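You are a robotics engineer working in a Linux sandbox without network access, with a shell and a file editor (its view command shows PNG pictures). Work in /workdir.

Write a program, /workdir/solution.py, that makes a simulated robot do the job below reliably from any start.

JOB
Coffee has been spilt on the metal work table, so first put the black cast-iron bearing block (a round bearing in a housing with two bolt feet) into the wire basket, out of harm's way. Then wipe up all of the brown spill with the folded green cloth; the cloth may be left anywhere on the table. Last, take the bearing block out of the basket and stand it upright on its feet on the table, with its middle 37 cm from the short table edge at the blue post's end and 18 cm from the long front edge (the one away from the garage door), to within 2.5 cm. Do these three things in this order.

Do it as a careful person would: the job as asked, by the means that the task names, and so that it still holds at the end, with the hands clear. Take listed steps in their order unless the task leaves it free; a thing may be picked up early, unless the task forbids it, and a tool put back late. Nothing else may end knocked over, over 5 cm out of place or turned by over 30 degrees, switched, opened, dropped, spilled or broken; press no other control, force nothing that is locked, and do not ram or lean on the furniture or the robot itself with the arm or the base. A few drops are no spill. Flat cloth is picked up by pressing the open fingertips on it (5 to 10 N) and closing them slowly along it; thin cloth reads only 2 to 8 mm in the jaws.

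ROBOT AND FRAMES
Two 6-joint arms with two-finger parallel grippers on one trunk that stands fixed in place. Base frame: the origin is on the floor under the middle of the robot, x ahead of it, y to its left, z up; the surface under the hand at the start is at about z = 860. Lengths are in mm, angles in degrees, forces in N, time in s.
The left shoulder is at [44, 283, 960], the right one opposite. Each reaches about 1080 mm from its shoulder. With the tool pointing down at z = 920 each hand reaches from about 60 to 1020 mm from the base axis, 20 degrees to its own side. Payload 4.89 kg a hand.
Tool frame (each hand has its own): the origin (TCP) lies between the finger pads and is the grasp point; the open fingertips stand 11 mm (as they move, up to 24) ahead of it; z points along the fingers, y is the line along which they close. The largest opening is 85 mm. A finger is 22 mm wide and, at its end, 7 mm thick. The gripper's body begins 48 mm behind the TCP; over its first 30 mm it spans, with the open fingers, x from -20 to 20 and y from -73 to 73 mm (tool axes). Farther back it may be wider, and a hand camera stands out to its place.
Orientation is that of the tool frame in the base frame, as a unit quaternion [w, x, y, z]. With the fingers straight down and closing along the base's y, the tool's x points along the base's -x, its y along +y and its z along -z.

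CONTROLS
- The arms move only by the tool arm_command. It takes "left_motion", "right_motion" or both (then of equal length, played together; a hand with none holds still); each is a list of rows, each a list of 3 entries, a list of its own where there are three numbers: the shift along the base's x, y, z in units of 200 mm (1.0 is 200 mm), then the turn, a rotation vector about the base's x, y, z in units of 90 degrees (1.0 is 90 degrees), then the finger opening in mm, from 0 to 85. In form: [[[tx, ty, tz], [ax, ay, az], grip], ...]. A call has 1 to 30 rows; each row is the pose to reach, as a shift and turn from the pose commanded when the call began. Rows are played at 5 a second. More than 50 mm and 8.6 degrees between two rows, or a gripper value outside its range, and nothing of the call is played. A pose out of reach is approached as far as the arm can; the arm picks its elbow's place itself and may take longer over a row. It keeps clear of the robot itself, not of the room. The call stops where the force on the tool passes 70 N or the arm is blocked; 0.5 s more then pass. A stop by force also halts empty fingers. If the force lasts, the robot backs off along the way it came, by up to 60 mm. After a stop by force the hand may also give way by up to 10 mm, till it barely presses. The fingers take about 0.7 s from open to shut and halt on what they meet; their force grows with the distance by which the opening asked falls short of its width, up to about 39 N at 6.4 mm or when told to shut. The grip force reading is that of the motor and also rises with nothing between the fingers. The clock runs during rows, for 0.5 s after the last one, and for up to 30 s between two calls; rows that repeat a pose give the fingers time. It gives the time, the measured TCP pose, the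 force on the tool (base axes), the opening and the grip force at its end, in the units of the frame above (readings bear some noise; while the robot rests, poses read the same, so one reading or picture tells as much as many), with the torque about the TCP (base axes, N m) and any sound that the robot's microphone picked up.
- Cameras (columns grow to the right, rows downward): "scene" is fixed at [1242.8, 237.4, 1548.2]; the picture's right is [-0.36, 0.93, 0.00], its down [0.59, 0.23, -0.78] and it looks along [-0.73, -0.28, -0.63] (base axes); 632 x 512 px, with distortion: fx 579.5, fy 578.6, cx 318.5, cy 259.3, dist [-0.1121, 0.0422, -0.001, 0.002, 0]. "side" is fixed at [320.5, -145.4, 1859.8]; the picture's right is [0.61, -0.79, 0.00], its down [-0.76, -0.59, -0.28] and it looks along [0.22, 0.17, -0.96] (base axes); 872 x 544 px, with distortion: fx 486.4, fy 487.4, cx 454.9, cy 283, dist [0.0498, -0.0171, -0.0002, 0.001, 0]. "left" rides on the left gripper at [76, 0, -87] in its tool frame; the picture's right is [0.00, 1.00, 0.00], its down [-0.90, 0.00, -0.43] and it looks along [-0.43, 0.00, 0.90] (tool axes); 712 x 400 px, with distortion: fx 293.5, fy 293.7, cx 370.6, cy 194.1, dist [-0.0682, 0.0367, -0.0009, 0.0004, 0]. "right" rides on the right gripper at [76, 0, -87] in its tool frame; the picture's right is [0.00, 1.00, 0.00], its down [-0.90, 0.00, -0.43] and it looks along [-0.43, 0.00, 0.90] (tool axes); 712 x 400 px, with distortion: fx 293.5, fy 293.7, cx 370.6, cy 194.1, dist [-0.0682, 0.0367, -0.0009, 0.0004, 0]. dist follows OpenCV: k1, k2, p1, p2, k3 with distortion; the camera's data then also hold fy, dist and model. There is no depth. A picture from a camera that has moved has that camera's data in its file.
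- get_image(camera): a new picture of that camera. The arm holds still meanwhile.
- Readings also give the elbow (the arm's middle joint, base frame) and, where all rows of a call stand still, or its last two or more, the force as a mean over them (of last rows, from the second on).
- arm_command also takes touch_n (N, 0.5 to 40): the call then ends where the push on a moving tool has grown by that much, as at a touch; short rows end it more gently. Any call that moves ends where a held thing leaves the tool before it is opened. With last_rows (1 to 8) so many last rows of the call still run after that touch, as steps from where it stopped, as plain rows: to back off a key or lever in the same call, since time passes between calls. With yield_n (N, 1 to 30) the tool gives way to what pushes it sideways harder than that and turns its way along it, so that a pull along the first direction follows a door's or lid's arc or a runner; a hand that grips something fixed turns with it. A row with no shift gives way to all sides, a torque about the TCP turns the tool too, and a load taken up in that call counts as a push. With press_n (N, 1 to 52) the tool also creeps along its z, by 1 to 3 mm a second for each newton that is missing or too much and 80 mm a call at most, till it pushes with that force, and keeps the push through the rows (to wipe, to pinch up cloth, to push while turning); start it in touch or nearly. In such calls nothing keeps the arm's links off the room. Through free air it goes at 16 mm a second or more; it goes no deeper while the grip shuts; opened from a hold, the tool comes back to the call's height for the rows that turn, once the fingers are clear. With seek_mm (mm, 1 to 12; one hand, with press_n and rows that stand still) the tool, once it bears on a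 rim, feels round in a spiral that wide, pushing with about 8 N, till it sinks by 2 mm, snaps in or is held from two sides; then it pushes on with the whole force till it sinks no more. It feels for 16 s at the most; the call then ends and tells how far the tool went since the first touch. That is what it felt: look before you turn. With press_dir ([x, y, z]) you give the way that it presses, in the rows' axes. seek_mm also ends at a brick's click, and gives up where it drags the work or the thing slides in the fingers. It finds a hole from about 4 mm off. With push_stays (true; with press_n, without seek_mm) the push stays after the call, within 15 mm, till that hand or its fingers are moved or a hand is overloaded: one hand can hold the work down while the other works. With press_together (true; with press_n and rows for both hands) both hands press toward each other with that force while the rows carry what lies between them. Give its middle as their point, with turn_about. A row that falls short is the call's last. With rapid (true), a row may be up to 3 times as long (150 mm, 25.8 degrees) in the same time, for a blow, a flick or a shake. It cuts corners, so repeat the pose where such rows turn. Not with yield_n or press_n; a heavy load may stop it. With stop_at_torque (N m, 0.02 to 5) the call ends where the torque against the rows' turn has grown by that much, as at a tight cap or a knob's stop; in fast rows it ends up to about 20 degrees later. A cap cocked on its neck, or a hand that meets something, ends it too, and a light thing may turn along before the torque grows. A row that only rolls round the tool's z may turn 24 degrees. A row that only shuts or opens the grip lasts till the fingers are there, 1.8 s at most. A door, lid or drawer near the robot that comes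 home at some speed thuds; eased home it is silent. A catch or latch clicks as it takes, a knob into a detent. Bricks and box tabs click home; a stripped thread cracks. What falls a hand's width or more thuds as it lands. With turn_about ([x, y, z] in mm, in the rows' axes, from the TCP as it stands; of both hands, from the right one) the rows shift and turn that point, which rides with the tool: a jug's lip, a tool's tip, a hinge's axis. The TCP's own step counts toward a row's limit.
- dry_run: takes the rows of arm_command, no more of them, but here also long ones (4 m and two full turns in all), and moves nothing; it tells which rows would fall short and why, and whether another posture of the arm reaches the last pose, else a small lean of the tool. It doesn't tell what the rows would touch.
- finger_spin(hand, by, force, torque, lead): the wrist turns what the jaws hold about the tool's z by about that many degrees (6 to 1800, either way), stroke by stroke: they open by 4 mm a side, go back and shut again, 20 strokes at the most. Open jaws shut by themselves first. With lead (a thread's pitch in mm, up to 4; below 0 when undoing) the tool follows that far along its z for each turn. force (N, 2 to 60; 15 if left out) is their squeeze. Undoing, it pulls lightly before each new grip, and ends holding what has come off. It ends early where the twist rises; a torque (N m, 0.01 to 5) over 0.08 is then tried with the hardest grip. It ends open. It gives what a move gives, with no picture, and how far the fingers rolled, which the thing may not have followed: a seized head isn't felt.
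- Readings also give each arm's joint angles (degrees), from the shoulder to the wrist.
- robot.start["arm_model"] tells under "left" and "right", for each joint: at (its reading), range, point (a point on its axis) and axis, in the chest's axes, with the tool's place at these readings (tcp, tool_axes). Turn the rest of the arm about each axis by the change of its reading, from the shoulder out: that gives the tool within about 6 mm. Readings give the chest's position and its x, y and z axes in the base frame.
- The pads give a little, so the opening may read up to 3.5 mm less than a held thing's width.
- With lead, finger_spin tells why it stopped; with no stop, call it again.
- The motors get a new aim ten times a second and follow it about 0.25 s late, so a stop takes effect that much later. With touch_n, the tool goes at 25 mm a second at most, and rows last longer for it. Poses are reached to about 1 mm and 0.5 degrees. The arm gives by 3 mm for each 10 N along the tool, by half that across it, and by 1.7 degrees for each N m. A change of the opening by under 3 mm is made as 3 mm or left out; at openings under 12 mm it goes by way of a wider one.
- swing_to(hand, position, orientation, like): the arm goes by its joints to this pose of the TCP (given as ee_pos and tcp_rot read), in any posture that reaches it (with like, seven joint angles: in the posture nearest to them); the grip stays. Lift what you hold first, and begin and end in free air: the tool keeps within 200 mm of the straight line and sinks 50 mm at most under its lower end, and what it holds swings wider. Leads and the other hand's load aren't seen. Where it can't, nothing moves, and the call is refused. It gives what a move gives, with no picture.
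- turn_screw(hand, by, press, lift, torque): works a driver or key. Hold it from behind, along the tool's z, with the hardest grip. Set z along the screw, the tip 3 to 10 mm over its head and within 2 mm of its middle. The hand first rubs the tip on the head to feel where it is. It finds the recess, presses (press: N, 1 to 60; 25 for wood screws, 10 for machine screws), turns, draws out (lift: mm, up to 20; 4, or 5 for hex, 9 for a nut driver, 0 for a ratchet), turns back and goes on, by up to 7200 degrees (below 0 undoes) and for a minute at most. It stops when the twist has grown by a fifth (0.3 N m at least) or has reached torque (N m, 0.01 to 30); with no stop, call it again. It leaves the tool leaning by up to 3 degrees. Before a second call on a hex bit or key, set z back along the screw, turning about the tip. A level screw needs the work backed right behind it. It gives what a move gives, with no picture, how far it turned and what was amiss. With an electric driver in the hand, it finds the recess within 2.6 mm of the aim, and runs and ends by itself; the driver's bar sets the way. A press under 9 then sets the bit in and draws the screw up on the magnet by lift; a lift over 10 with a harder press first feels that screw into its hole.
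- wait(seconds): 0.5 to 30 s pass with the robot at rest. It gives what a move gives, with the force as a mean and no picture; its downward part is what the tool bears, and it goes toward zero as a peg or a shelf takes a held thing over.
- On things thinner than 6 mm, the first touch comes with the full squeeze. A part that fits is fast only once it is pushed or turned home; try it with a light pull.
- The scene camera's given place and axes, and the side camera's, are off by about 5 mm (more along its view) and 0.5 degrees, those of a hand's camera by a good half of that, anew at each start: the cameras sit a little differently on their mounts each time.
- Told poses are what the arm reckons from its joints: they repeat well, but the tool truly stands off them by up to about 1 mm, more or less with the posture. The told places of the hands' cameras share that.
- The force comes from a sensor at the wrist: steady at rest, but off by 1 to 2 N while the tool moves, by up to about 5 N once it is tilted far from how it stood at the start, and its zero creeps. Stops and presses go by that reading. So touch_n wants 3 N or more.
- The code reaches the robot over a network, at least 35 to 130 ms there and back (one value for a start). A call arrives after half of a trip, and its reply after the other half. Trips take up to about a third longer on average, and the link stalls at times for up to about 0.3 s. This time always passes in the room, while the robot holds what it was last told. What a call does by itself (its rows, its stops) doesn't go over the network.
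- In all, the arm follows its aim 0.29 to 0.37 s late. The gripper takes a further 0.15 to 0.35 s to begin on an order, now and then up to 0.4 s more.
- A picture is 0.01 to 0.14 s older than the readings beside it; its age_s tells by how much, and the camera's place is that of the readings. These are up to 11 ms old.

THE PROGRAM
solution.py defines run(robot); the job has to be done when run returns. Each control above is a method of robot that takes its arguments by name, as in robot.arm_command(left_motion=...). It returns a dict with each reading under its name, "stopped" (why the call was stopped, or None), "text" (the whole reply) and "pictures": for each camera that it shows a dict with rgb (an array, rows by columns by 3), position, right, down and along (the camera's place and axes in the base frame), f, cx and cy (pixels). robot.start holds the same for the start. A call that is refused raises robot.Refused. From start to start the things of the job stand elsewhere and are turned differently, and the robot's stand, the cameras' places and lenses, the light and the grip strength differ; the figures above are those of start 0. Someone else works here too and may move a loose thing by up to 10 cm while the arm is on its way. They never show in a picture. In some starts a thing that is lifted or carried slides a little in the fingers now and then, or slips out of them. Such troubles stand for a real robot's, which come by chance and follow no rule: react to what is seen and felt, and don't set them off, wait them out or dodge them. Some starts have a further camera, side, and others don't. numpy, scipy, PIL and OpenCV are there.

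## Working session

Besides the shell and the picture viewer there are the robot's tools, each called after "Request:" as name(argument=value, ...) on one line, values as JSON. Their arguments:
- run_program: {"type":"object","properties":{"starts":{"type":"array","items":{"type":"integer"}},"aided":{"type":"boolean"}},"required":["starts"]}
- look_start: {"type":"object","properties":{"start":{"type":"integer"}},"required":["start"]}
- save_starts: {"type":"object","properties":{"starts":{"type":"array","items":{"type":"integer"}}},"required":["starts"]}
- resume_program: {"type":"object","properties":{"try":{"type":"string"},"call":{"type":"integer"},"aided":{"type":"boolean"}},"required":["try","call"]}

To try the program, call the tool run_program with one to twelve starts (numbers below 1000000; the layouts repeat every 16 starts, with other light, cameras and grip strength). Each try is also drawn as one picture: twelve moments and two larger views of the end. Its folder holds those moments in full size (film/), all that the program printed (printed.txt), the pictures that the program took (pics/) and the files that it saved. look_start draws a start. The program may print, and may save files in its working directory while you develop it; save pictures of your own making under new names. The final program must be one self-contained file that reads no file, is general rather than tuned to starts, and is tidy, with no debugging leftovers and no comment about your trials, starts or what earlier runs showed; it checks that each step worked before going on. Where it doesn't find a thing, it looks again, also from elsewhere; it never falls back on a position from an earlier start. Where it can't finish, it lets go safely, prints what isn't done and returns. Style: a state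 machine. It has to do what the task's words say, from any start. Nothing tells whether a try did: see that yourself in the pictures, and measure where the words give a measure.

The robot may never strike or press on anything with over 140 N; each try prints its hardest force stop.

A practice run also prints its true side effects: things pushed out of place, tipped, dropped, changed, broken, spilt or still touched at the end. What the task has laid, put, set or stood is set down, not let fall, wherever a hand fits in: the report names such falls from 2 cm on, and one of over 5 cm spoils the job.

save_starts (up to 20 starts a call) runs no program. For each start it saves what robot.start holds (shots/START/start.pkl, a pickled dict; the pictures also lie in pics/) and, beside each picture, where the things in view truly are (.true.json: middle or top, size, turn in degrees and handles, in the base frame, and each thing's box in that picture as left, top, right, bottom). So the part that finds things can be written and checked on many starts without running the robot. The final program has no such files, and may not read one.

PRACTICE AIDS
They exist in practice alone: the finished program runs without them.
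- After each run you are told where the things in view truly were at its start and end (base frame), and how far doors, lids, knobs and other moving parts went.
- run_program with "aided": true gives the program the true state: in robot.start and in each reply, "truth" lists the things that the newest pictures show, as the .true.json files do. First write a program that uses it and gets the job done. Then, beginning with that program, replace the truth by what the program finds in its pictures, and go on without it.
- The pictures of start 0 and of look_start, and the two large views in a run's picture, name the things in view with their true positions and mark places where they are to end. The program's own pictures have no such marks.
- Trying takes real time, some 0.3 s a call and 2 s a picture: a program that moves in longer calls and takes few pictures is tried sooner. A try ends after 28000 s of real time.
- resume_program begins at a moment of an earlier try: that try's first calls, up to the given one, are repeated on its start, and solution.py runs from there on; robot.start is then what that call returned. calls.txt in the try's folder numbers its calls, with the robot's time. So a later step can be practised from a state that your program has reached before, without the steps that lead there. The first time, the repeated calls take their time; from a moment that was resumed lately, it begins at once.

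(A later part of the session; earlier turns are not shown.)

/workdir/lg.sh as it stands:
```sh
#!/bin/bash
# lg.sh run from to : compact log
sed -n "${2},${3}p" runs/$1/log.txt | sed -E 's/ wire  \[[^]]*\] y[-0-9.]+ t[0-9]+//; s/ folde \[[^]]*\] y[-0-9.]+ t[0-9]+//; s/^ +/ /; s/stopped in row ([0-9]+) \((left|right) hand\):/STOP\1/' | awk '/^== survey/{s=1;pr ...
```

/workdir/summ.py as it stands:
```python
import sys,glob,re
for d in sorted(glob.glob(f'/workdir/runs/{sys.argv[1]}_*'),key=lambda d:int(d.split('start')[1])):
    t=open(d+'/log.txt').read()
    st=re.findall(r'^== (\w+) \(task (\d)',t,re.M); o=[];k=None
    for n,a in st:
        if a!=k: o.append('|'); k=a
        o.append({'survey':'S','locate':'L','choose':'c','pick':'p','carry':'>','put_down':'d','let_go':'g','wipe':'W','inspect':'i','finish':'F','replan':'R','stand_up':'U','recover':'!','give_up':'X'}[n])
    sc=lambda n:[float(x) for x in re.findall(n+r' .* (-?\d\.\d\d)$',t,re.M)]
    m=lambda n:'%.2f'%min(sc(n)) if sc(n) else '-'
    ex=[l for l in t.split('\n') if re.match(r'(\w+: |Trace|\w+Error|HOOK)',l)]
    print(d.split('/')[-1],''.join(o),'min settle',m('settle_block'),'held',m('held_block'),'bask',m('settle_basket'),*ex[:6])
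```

```bash
cd /workdir && python3 summ.py 012; for s in 0 5; do echo "#### $s"; n=$(grep -n "== wipe" runs/012_start$s/log.txt | head -1 | cut -d: -f1); ./lg.sh 012_start$s $n $((n+32)); done; echo; n=$(grep -n "== wipe" runs/012_start42/log.txt | head -1 | cut -d: -f1); ./lg.sh 012_start42 $n $((n+26))
```

```text
012_start0 |SLcp>R>R>dgSLcp>dgc|Wi|Lc!SLc!SSLc!SLc!SSLc!SLc!SX min settle 0.73 held 0.64 bask - choose: found no way to move the block choose: found no way to move the block choose: found no way to move the block choose: found no way to move the block choose: found no way to move the block choose: found no way to move the block
012_start5 |SLcp>dgc|Wi|Lc!SLc!SLc!SLc!SLc!SLc!SLc!SLc!SLc!SLc!X min settle 0.74 held 0.65 bask - choose: found no way to move the block choose: found no way to move the block choose: found no way to move the block choose: found no way to move the block choose: found no way to move the block choose: found no way to move the block
012_start6 |SLcp>dgc|W!SWi|Lcp>dgcF min settle 0.64 held 0.56 bask - wipe: the left hand was stopped: stopped in row 4 (left hand): the held thing left the tool; the commanded pose is now the measured one
012_start34 |SLc!SLcp>dgc|W!SWi|Lcp>dgcF min settle 0.69 held 0.69 bask - choose: found no way to move the block wipe: the left hand was stopped: stopped in row 4 (left hand): the held thing left the tool; the commanded pose is now the measured one
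012_start42 |SLcp>dgSL!SLcp>dgc|Wi|Lcp>dgcF min settle 0.67 held 0.60 bask - locate: no place to look from
012_start43 |SLcp>dgc|W!SWi|Lcp>dgcF min settle 0.65 held 0.54 bask - wipe: the left hand was stopped: stopped in row 3 (left hand): the held thing left the tool; the commanded pose is now the measured one
012_start44 |SLcp>dgc|Wi|Lcp>dgcF min settle 0.71 held 0.60 bask -
012_start45 |SLcp>dgc|Wi|Lcp>dgcF min settle 0.65 held 0.64 bask -
#### 0
== wipe (task 1)
 t185.7 l n21 [ 630  250 1041] yaw -0 err 1.0 w 48.1 f [-0.2, 0.0, 0.3]   
 t188.4 l n6 [ 630  250 1041] yaw -0 err 0.1 w 85.0 f [-0.2, -0.3, 0.0]   
 look 34 left black [553, -278, 907] y-138.0 t0
 t190.6 l n6 [630 251 951] yaw 0 err 0.4 w 85.0 f [-0.1, 0.2, 0.8]   
 look 35 left black [553, -278, 907] y-138.0 t0
 t192.8 l n5 [630 247 902] yaw -0 err 1.1 w 85.0 f [-0.3, 0.0, 0.7]   
 t195.1 l n8 [630 248 889] yaw 0 err 7.8 w 85.0 f [0.2, 0.4, 0.4] {'touch_n': 5} STOP8 the force  
 t202.1 l n30 [628  63 883] yaw 0 err 5.8 w 85.0 f [-5.0, 2.1, 11.7] {'press_n': 11}  
 t204.1 l n26 [623  23 885] yaw -0 err 226.5 w 85.0 f [-1.5, 0.0, 3.8] {'press_n': 11} STOP7 the held t 
 t206.1 l n6 [ 623   23 1034] yaw -0 err 1.6 w 85.0 f [-0.1, 0.4, -0.6]   
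== inspect (task 1)
 t208.3 l n6 [ 590   78 1154] yaw 0 err 0.6 w 85.0 f [0.0, -0.5, -0.5]   
 look 36 left black [553, -278, 907] y-138.0 t0
 look 37 right black [553, -278, 907] y-138.0 t0
 table [442. 364.] spot [622.  -6.] cloth [620  27 860] yaw 4 tilt 0 roll 0 spill 0 
== locate (task 2)
 t213.2 l n12 [ 461 -278 1108] yaw 0 err 1.1 w 85.0 f [0.2, 1.1, 0.3]   
 t214.9 l n4 [ 478 -279 1040] yaw -0 err 0.3 w 85.0 f [0.0, 0.9, 0.4]   
 look 38 left black [553, -278, 907] y-138.0 t0
 search_block [ 556 -279  904] yaw 42 tilt 1 roll -0 0.81
 search_block [ 400 -185  884] yaw 90 tilt 82 roll -81 0.47
 t218.2 l n4 [ 461 -278 1108] yaw 0 err 0.6 w 85.0 f [0.3, 0.7, -0.7]   
 t223.0 l n19 [ 490  370 1292] yaw -80 err 0.6 w 85.0 f [-0.9, 0.2, 0.6]   
 t226.5 r n13 [ 537 -439 1310] yaw -0 err 0.2 w 85.0 f [-0.3, -0.2, -0.3]   
 t231.5 r n21 [ 624 -222 1106] yaw -140 err 0.2 w 85.0 f [-0.8, 0.0, 0.0]   
 t233.2 r n4 [ 610 -233 1038] yaw -140 err 1.1 w 85.0 f [-0.5, 0.7, 0.6]   
 look 39 right black [553, -278, 907] y-138.0 t0
 search_block [ 552 -279  908] yaw 43 tilt 2 roll -2 0.83
== choose (task 2)
choose: found no way to move the block
== recover (task 2)
== survey (task 2)
#### 5
== wipe (task 1)
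 t97.7 l n19 [ 650  105 1190] yaw -29 err 0.5 w 48.0 f [0.5, 0.1, 0.8]   
 t100.3 l n10 [ 467  280 1041] yaw -0 err 0.6 w 48.0 f [0.6, 0.2, 0.4]   
 t102.8 l n6 [ 467  279 1041] yaw 0 err 0.2 w 85.0 f [0.5, -0.5, 0.5]   
 look 23 left black [527, -210, 907] y-151.0 t0
 t104.8 l n6 [464 283 951] yaw -0 err 1.1 w 84.8 f [0.2, -0.3, 0.1]   
 look 24 left black [527, -210, 907] y-151.0 t0
 t106.5 l n5 [452 285 904] yaw -0 err 1.5 w 84.8 f [0.9, -0.3, 0.4]   
 t108.7 l n8 [452 286 888] yaw -0 err 7.2 w 85.0 f [0.5, -0.4, 1.5] {'touch_n': 5} STOP8 the force  
 t115.6 l n30 [564 122 869] yaw 0 err 19.3 w 85.0 f [-7.4, 1.7, 12.5] {'press_n': 11}  
 t117.0 l n27 [573 116 870] yaw 0 err 179.6 w 85.0 f [1.1, -0.2, 5.4] {'press_n': 11} STOP5 the held t 
 t118.9 l n6 [ 572  116 1019] yaw 0 err 2.1 w 85.0 f [0.3, -0.1, 0.0]   
== inspect (task 1)
 t121.0 l n6 [ 540  125 1154] yaw -0 err 0.4 w 85.0 f [0.9, -0.8, 0.1]   
 look 25 left black [527, -210, 907] y-151.0 t0
 look 26 right black [527, -210, 907] y-151.0 t0
 table [394. 410.] spot [574.  40.] cloth [673  52 860] yaw 8 tilt 0 roll 0 spill 0 
== locate (task 2)
 t124.5 l n11 [ 442 -180 1108] yaw -20 err 1.1 w 85.0 f [0.5, 0.6, 0.4]   
 t126.0 l n4 [ 458 -185 1040] yaw -20 err 0.5 w 84.8 f [-0.2, -0.3, 0.9]   
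 look 27 left black [527, -210, 907] y-151.0 t0
 search_block [ 527 -213  907] yaw 30 tilt 1 roll -0 0.79
 t128.6 l n4 [ 441 -179 1108] yaw -20 err 0.8 w 85.0 f [0.6, 0.2, 0.6]   
 t131.6 l n12 [ 650  105 1190] yaw -28 err 0.5 w 85.0 f [-0.2, -0.1, 1.2]   
 t136.3 l n20 [ 595 -188 1040] yaw -160 err 0.4 w 85.0 f [1.3, -0.5, -0.1]   
 look 28 left black [527, -210, 907] y-151.0 t0
 search_block [ 526 -210  908] yaw 29 tilt 1 roll -1 0.74
== choose (task 2)
choose: found no way to move the block
== recover (task 2)
== survey (task 2)

== wipe (task 1)
 t227.2 r n16 [ 507 -540 1288] yaw 75 err 0.7 w 48.1 f [-0.6, 0.2, -0.8]   
 t230.9 l n14 [ 615  232 1041] yaw -0 err 0.3 w 85.0 f [-0.7, 0.2, 0.6]   
 look 34 left black [552, -259, 907] y-23.0 t0
 t232.9 l n6 [612 237 951] yaw 0 err 0.6 w 85.0 f [0.0, -0.1, 0.6]   
 look 35 left black [552, -259, 907] y-23.0 t0
 t234.8 l n5 [612 229 902] yaw -0 err 0.8 w 85.0 f [-0.1, 0.0, 0.6]   
 t236.9 l n8 [613 228 889] yaw -0 err 8.2 w 85.0 f [-0.4, -0.6, 0.8] {'touch_n': 5} STOP8 the force  
 t243.9 l n30 [637  49 883] yaw 1 err 6.3 w 85.0 f [-1.2, 3.9, 10.6] {'press_n': 11}  
 t249.6 l n25 [612 247 883] yaw -1 err 2.2 w 85.0 f [-0.4, -3.7, 11.1] {'press_n': 11}  
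 t251.5 l n6 [ 612  248 1028] yaw -0 err 4.5 w 85.0 f [-0.5, 0.7, 0.1]   
== inspect (task 1)
 t254.0 l n8 [ 591   81 1154] yaw 0 err 0.7 w 85.0 f [0.2, -0.4, 0.1]   
 look 36 left black [552, -259, 907] y-23.0 t0
 look 37 right black [552, -259, 907] y-23.0 t0
 table [442. 364.] spot [622.  -6.] cloth [614 250 860] yaw 36 tilt 0 roll 0 spill 0 
== locate (task 2)
 t257.6 l n11 [ 474 -231 1109] yaw -20 err 0.4 w 85.0 f [0.4, 0.9, -0.1]   
 t259.2 l n4 [ 490 -237 1041] yaw -20 err 0.2 w 85.0 f [0.4, 0.9, 0.5]   
 look 38 left black [552, -259, 907] y-23.0 t0
 search_block [ 552 -260  906] yaw 156 tilt 1 roll 1 0.83
 t261.6 l n3 [ 484 -235 1040] yaw -20 err 0.3 w 85.0 f [0.5, 0.5, 0.5]   
 look 39 left black [552, -259, 907] y-23.0 t0
 search_block [ 552 -260  906] yaw 156 tilt 0 roll 0 0.81
== choose (task 2)
 way right (554,-259,921|-23) (547,-194,988|-23) (522,-142,988|-53) (529,-94,988|-83) (536,-47,965|-83) (554,-33,907|-83) (622,-6,907|-83)
== pick (task 2)
```

```bash
cd /workdir && n=$(grep -n "== choose" runs/012_start0/log.txt | head -1 | cut -d: -f1); ./lg.sh 012_start0 $n $((n+105)) | head -90
```

```text
== choose (task 0)
 way left (877,8,907|-92) (808,25,907|-122) (714,4,907|-122) (670,-88,907|-92) (653,-157,988|-92) (558,-245,988|-152) (549,-279,921|-137)
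== pick (task 0)
 t55.7 l n6 [ 866   99 1001] yaw -89 err 0.5 w 85.0 f [-0.7, -0.2, 0.7]   
 t58.4 l n6 [ 866   98 1002] yaw -89 err 0.6 w 48.5 f [-0.7, -0.4, 1.1]   
 look 6 left black [873, 13, 893] y-90.0 t0
 settle_block [873  13 894] yaw 92 tilt 2 roll -1 0.81
 t60.8 l n7 [868  54 941] yaw -88 err 0.7 w 48.5 f [-0.4, 0.1, 1.3]   
 look 7 left black [873, 13, 893] y-90.0 t0
 settle_block [874  12 893] yaw 91 tilt 1 roll 1 0.80
 t64.3 l n12 [869  17 899] yaw -89 err 0.4 w 48.5 f [-0.8, 0.5, 1.1] {'touch_n': 6}  
 t66.9 l n6 [869  16 899] yaw -89 err 0.9 w 31.2 f [-0.9, -1.0, 2.6]   
== carry (task 0)
 t68.4 l n3 [874  14 913] yaw -92 err 0.3 w 31.2 f [-0.6, 0.8, 2.0]   
 t69.9 l n3 [870  17 906] yaw -89 err 6.7 w 31.2 f [1.8, 1.2, 13.9]   
 look 8 left black [874, 14, 893] y-90.0 t0
 held_block [875  12 893] yaw 91 tilt 2 roll -0 0.70
== replan (task 0)
 way left (877,8,907|-91) (858,20,907|-91)
== carry (task 0)
 t72.6 l n3 [871  12 909] yaw -92 err 10.5 w 31.2 f [-0.8, 0.3, 0.2]   
 t75.0 l n3 [870  17 908] yaw -89 err 2.5 w 31.2 f [-0.6, 0.0, 0.5]   
 look 9 left black [874, 14, 896] y-89.0 t1
 held_block [875  13 896] yaw 91 tilt 2 roll 0 0.72
== replan (task 0)
 way left (877,8,907|-91) (858,20,907|-91)
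== carry (task 0)
 t78.7 l n3 [873  13 920] yaw -92 err 0.8 w 31.2 f [-1.0, 0.0, -5.5]   
 look 10 left black [877, 10, 908] y-92.0 t1
 held_block [878   8 907] yaw 88 tilt 1 roll 0 0.74
 t80.6 l n4 [853  24 920] yaw -92 err 0.8 w 31.2 f [-0.3, -0.5, -5.3]   
 look 11 left black [857, 22, 907] y-92.0 t2
 held_block [858  20 907] yaw 88 tilt 0 roll -0 0.78
== put_down (task 0)
 t82.2 l n3 [853  25 911] yaw -92 err 0.6 w 31.2 f [-0.8, 0.1, -4.9]   
 t84.2 l n10 [854  24 906] yaw -92 err 12.9 w 31.2 f [-0.8, 0.6, -3.3] {'touch_n': 4} STOP6 the force  
== let_go (task 0)
 t86.8 l n6 [854  24 906] yaw -92 err 0.2 w 48.1 f [-0.9, 0.2, 1.1]   
 t89.4 l n9 [ 856  104 1009] yaw -92 err 0.7 w 48.1 f [-0.7, -0.5, 0.4]   
 look 12 left black [858, 21, 893] y-92.0 t0
 settle_block [857  20 894] yaw 88 tilt 2 roll -1 0.73
== survey (task 0)
 find_basket [ 550 -281  858] yaw 103 tilt 0 roll 0 0.86
 table [442. 364.] spot [622.  -6.] cloth [629 250 860] yaw 4 tilt 0 roll 0 spill 1552 [603.  49. 860.]
== locate (task 0)
 t130.0 l n11 [ 787   19 1026] yaw 0 err 0.4 w 85.0 f [-0.1, 0.4, 0.2]   
 look 17 left black [858, 21, 893] y-92.0 t0
 search_block [861  20 894] yaw 88 tilt 6 roll 6 0.77
 search_block [869 201 880] yaw 88 tilt 87 roll -86 0.49
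 search_block [ 762 -121  919] yaw 86 tilt 0 roll 0 0.23
 search_block [845 132 881] yaw -155 tilt 100 roll -80 0.43
 t136.4 l n13 [ 848   91 1028] yaw -80 err 0.4 w 85.0 f [-0.7, -0.3, 0.3]   
 look 18 left black [858, 21, 893] y-92.0 t0
 search_block [858  20 894] yaw 88 tilt 1 roll 0 0.71
== choose (task 0)
 way left (859,18,907|-92) (762,12,907|-122) (715,2,907|-122) (667,-73,907|-92) (653,-159,988|-92) (558,-245,988|-152) (549,-280,921|-137)
== pick (task 0)
 t142.9 l n6 [ 856  107 1001] yaw -91 err 0.4 w 85.0 f [-1.3, -0.4, 1.1]   
 t145.6 l n6 [ 856  107 1001] yaw -91 err 0.1 w 48.1 f [-1.3, -0.3, 1.1]   
 look 19 left black [858, 21, 893] y-92.0 t0
 settle_block [858  20 895] yaw 89 tilt 2 roll -0 0.79
 t148.0 l n7 [854  62 941] yaw -91 err 0.7 w 48.1 f [-0.5, 0.3, 1.4]   
 look 20 left black [858, 21, 893] y-92.0 t0
 settle_block [859  19 893] yaw 90 tilt 1 roll -0 0.79
 t151.5 l n12 [855  24 899] yaw -90 err 0.6 w 48.1 f [-0.6, 0.3, 1.2] {'touch_n': 6}  
 t153.9 l n6 [855  25 899] yaw -90 err 0.1 w 31.2 f [-1.2, 0.3, 1.1]   
== carry (task 0)
 t155.3 l n3 [856  24 913] yaw -92 err 0.4 w 31.2 f [-0.7, 0.0, -6.0]   
 look 21 left black [859, 20, 907] y-93.0 t0
 held_block [859  18 906] yaw 88 tilt 1 roll -0 0.72
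 look 22 right black [859, 20, 907] y-93.0 t0
 t158.2 l n8 [762  19 913] yaw -122 err 0.6 w 31.2 f [-0.6, -0.4, -5.4]   
 look 23 left black [763, 14, 907] y-123.0 t1
 held_block [762  13 906] yaw 58 tilt 1 roll 0 0.83
 look 24 right black [763, 14, 907] y-123.0 t1
 t160.5 l n5 [715  10 913] yaw -122 err 0.5 w 31.2 f [-0.6, -0.4, -5.2]   
 look 25 left black [716, 4, 907] y-123.0 t1
 held_block [715   3 907] yaw 58 tilt 1 roll -0 0.87
 look 26 right black [716, 4, 907] y-123.0 t1
 t163.4 l n8 [663 -69 913] yaw -92 err 0.2 w 31.2 f [-0.7, 0.6, -5.6]   
 look 27 left black [668, -73, 907] y-93.0 t0
 held_block [667 -74 907] yaw 88 tilt 0 roll -0 0.81
 look 28 right black [667, -73, 907] y-93.0 t0
 t166.3 l n8 [ 650 -154  993] yaw -92 err 0.7 w 31.2 f [-0.5, 0.3, -5.8]   
 look 29 left black [654, -157, 983] y-93.0 t3
 held_block [ 653 -159  983] yaw 88 tilt 2 roll -0 0.86
 look 30 right black [654, -157, 983] y-93.0 t3
```

```bash
cd /workdir && n=$(grep -n "== choose" runs/012_start42/log.txt | head -1 | cut -d: -f1); ./lg.sh 012_start42 $n $((n+135)) | head -90; cat runs/012_start42/printed.txt | head -20; ls runs/012_start42 | head -80 | tr '\n' ' '
```

```text
== choose (task 0)
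 way right (868,19,907|96) (736,5,921|141) (662,-177,988|126) (576,-213,988|156) (560,-211,921|156)
== pick (task 0)
 t57.2 l n16 [ 489  370 1291] yaw -80 err 0.3 w 85.0 f [-0.7, 0.1, -1.8]   
 t61.2 r n16 [ 866 -157 1112] yaw 90 err 0.6 w 85.0 f [-0.8, 0.5, -0.8]   
 t63.1 r n6 [865 -61 998] yaw 90 err 0.6 w 85.0 f [-0.6, 0.6, -0.5]   
 t65.7 r n6 [865 -61 998] yaw 90 err 0.2 w 48.3 f [-0.5, 0.6, -0.7]   
 look 6 right black [870, 30, 893] y-90.0 t0
 settle_block [872  33 893] yaw 88 tilt 3 roll 3 0.67
 t68.0 r n7 [869  -7 941] yaw 89 err 0.4 w 48.1 f [-0.6, 0.3, -0.8]   
 look 7 right black [870, 30, 893] y-90.0 t0
 settle_block [872  33 892] yaw 88 tilt 1 roll 1 0.69
 t71.1 r n11 [867  28 899] yaw 88 err 0.4 w 48.1 f [-0.6, 0.5, -0.9] {'touch_n': 6}  
 t73.6 r n6 [867  28 899] yaw 88 err 0.1 w 31.3 f [-0.6, 1.1, -0.6]   
== carry (task 0)
 t75.2 r n4 [865  13 913] yaw 97 err 0.9 w 31.3 f [-1.0, 0.9, -7.5]   
 look 8 right black [869, 16, 907] y-83.0 t1
 held_block [869  22 905] yaw 97 tilt 2 roll 1 0.80
 look 9 left black [869, 16, 907] y-83.0 t1
 t78.5 r n11 [738  -1 927] yaw 142 err 0.1 w 31.3 f [-0.6, 1.3, -6.5]   
 look 10 right black [739, 4, 922] y-38.0 t0
 held_block [736   7 917] yaw 142 tilt 7 roll -0 0.82
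 look 11 left black [739, 4, 922] y-38.0 t0
 t82.0 r n12 [ 662 -184  994] yaw 127 err 0.2 w 31.3 f [-1.0, 1.2, -6.8]   
 look 12 right black [663, -180, 989] y-53.0 t0
 held_block [ 661 -176  984] yaw 127 tilt 6 roll 0 0.83
 look 13 left black [663, -180, 989] y-53.0 t0
 t84.7 r n8 [ 579 -219  994] yaw 157 err 0.5 w 31.3 f [-0.6, 1.1, -6.3]   
 look 14 right black [578, -215, 989] y-23.0 t0
 held_block [ 574 -212  983] yaw 157 tilt 6 roll -0 0.73
 t86.8 r n6 [ 563 -217  927] yaw 157 err 0.4 w 31.3 f [-0.7, 1.1, -5.9]   
 look 15 right black [562, -213, 921] y-22.0 t0
 held_block [ 558 -210  915] yaw 157 tilt 6 roll 0 0.60
== put_down (task 0)
 t89.4 r n8 [ 563 -217  912] yaw 157 err 0.9 w 31.3 f [-1.4, 1.3, -4.1] {'touch_n': 4}  
== let_go (task 0)
 t91.7 r n6 [ 563 -217  912] yaw 157 err 0.1 w 48.1 f [-0.7, 1.0, 0.0]   
 t94.2 r n9 [ 640 -250 1012] yaw 157 err 0.5 w 48.1 f [-1.0, 1.2, -0.4]   
 look 16 right black [563, -213, 907] y-22.0 t0
 settle_block [ 563 -211  907] yaw 156 tilt 2 roll 2 0.70
== survey (task 0)
 find_basket [ 553 -259  859] yaw 82 tilt 0 roll -0 0.73
 table [442. 364.] spot [622.  -6.] cloth [613 229 860] yaw 30 tilt 0 roll 0 spill 1457 [603.  51. 860.]
== locate (task 0)
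 t133.0 l n12 [ 869  296 1066] yaw 0 err 1.5 w 85.0 f [-0.5, -0.1, 0.4]   
 look 21 left black [1125, 272, 888] y-90.0 t0
 search_block [878 145 882] yaw 90 tilt 108 roll -72 0.46
 search_block [864 262 922] yaw 70 tilt 36 roll -11 0.37
 search_block [1086  255  901] yaw -49 tilt 83 roll 66 0.47
 search_block [923 482 917] yaw -124 tilt 28 roll -3 0.32
locate: no place to look from
== recover (task 0)
== survey (task 0)
 find_basket [ 554 -260  860] yaw 82 tilt 1 roll -0 0.80
 table [442. 364.] spot [622.  -6.] cloth [615 233 860] yaw 30 tilt 0 roll 0 spill 1362 [605.  50. 860.]
== locate (task 0)
 t173.0 l n15 [ 490  369 1292] yaw -80 err 0.6 w 85.0 f [-0.8, -0.2, -1.4]   
 t176.5 r n13 [ 475 -213 1110] yaw -0 err 0.8 w 84.8 f [0.0, -1.1, 0.1]   
 t178.0 r n4 [ 493 -214 1041] yaw 0 err 0.7 w 84.8 f [-0.1, -0.6, 0.4]   
 look 26 right black [563, -213, 907] y-22.0 t0
 search_block [ 564 -213  906] yaw 157 tilt 1 roll -1 0.81
 t180.9 r n5 [ 494 -214 1130] yaw 0 err 0.9 w 84.8 f [0.5, -0.2, -0.7]   
 t186.5 r n24 [ 631 -237 1130] yaw 160 err 0.7 w 84.8 f [-0.8, 0.3, -0.2]   
 t188.2 r n5 [ 631 -238 1040] yaw 160 err 0.7 w 84.8 f [-0.4, 0.2, 0.1]   
 look 27 right black [563, -213, 907] y-22.0 t0
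 search_block [ 563 -213  908] yaw 157 tilt 2 roll -1 0.77
== choose (task 0)
 way right (561,-212,921|-23) (554,-259,921|-23)
== pick (task 0)
 t193.3 r n5 [ 631 -238 1130] yaw 160 err 0.4 w 84.8 f [-0.6, 0.1, -0.8]   
 t198.8 r n24 [ 494 -214 1131] yaw -0 err 0.4 w 84.8 f [0.5, -0.7, -0.1]   
 t200.9 r n7 [ 475 -184 1011] yaw -23 err 0.6 w 84.8 f [0.6, -0.8, 0.3]   
 t203.5 r n6 [ 475 -184 1010] yaw -23 err 0.1 w 48.1 f [0.3, -0.9, 0.5]   
 look 28 left black [563, -213, 907] y-22.0 t0
 look 29 right black [563, -213, 907] y-22.0 t0
 settle_block [ 566 -214  908] yaw 159 tilt 3 roll -2 0.75
 t206.1 r n7 [ 528 -205  957] yaw -21 err 0.9 w 48.1 f [-0.1, -0.6, -0.2]   
 look 30 right black [563, -213, 907] y-22.0 t0
 settle_block [ 565 -214  907] yaw 156 tilt 1 roll 1 0.76
 t209.2 r n11 [ 558 -216  912] yaw -24 err 0.7 w 48.1 f [-0.1, -1.0, 0.2] {'touch_n': 6}  
 t211.5 r n6 [ 558 -216  913] yaw -24 err 0.5 w 31.3 f [-0.4, -0.4, 0.0]   
== carry (task 0)
 t212.9 r n3 [ 556 -216  927] yaw -23 err 1.5 w 31.3 f [0.8, -0.8, -6.7]   
 look 31 right black [560, -213, 921] y-23.0 t1
 held_block [ 564 -214  923] yaw 156 tilt 1 roll -0 0.62
 t214.9 r n5 [ 547 -262  927] yaw -23 err 1.0 w 31.3 f [0.4, -0.7, -6.5]   
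 look 32 right black [552, -259, 922] y-23.0 t1
 held_block [ 553 -259  922] yaw 156 tilt 1 roll 0 0.61
== put_down (task 0)
 t216.4 r n3 [ 548 -261  919] yaw -23 err 0.8 w 31.3 f [0.6, -1.1, -6.4]   
Done.
L000.pkl L001.pkl L002.pkl L003.pkl L004.pkl L005.pkl L006.pkl L007.pkl L008.pkl L009.pkl L010.pkl L011.pkl L012.pkl L013.pkl L014.pkl L015.pkl L016.pkl L017.pkl L018.pkl L019.pkl L020.pkl L021.pkl L022.pkl L023.pkl L024.pkl L025.pkl L026.pkl L027.pkl L028.pkl L029.pkl L030.pkl L031.pkl L032.pkl L033.pkl L034.pkl L035.pkl L036.pkl L037.pkl L038.pkl L039.pkl L040.pkl L041.pkl L042.pkl L043.pkl L044.pkl L045.pkl L046.pkl L047.pkl L048.pkl L049.pkl L050.pkl calls.txt film film.png log.txt pics printed.txt solution.py 
```

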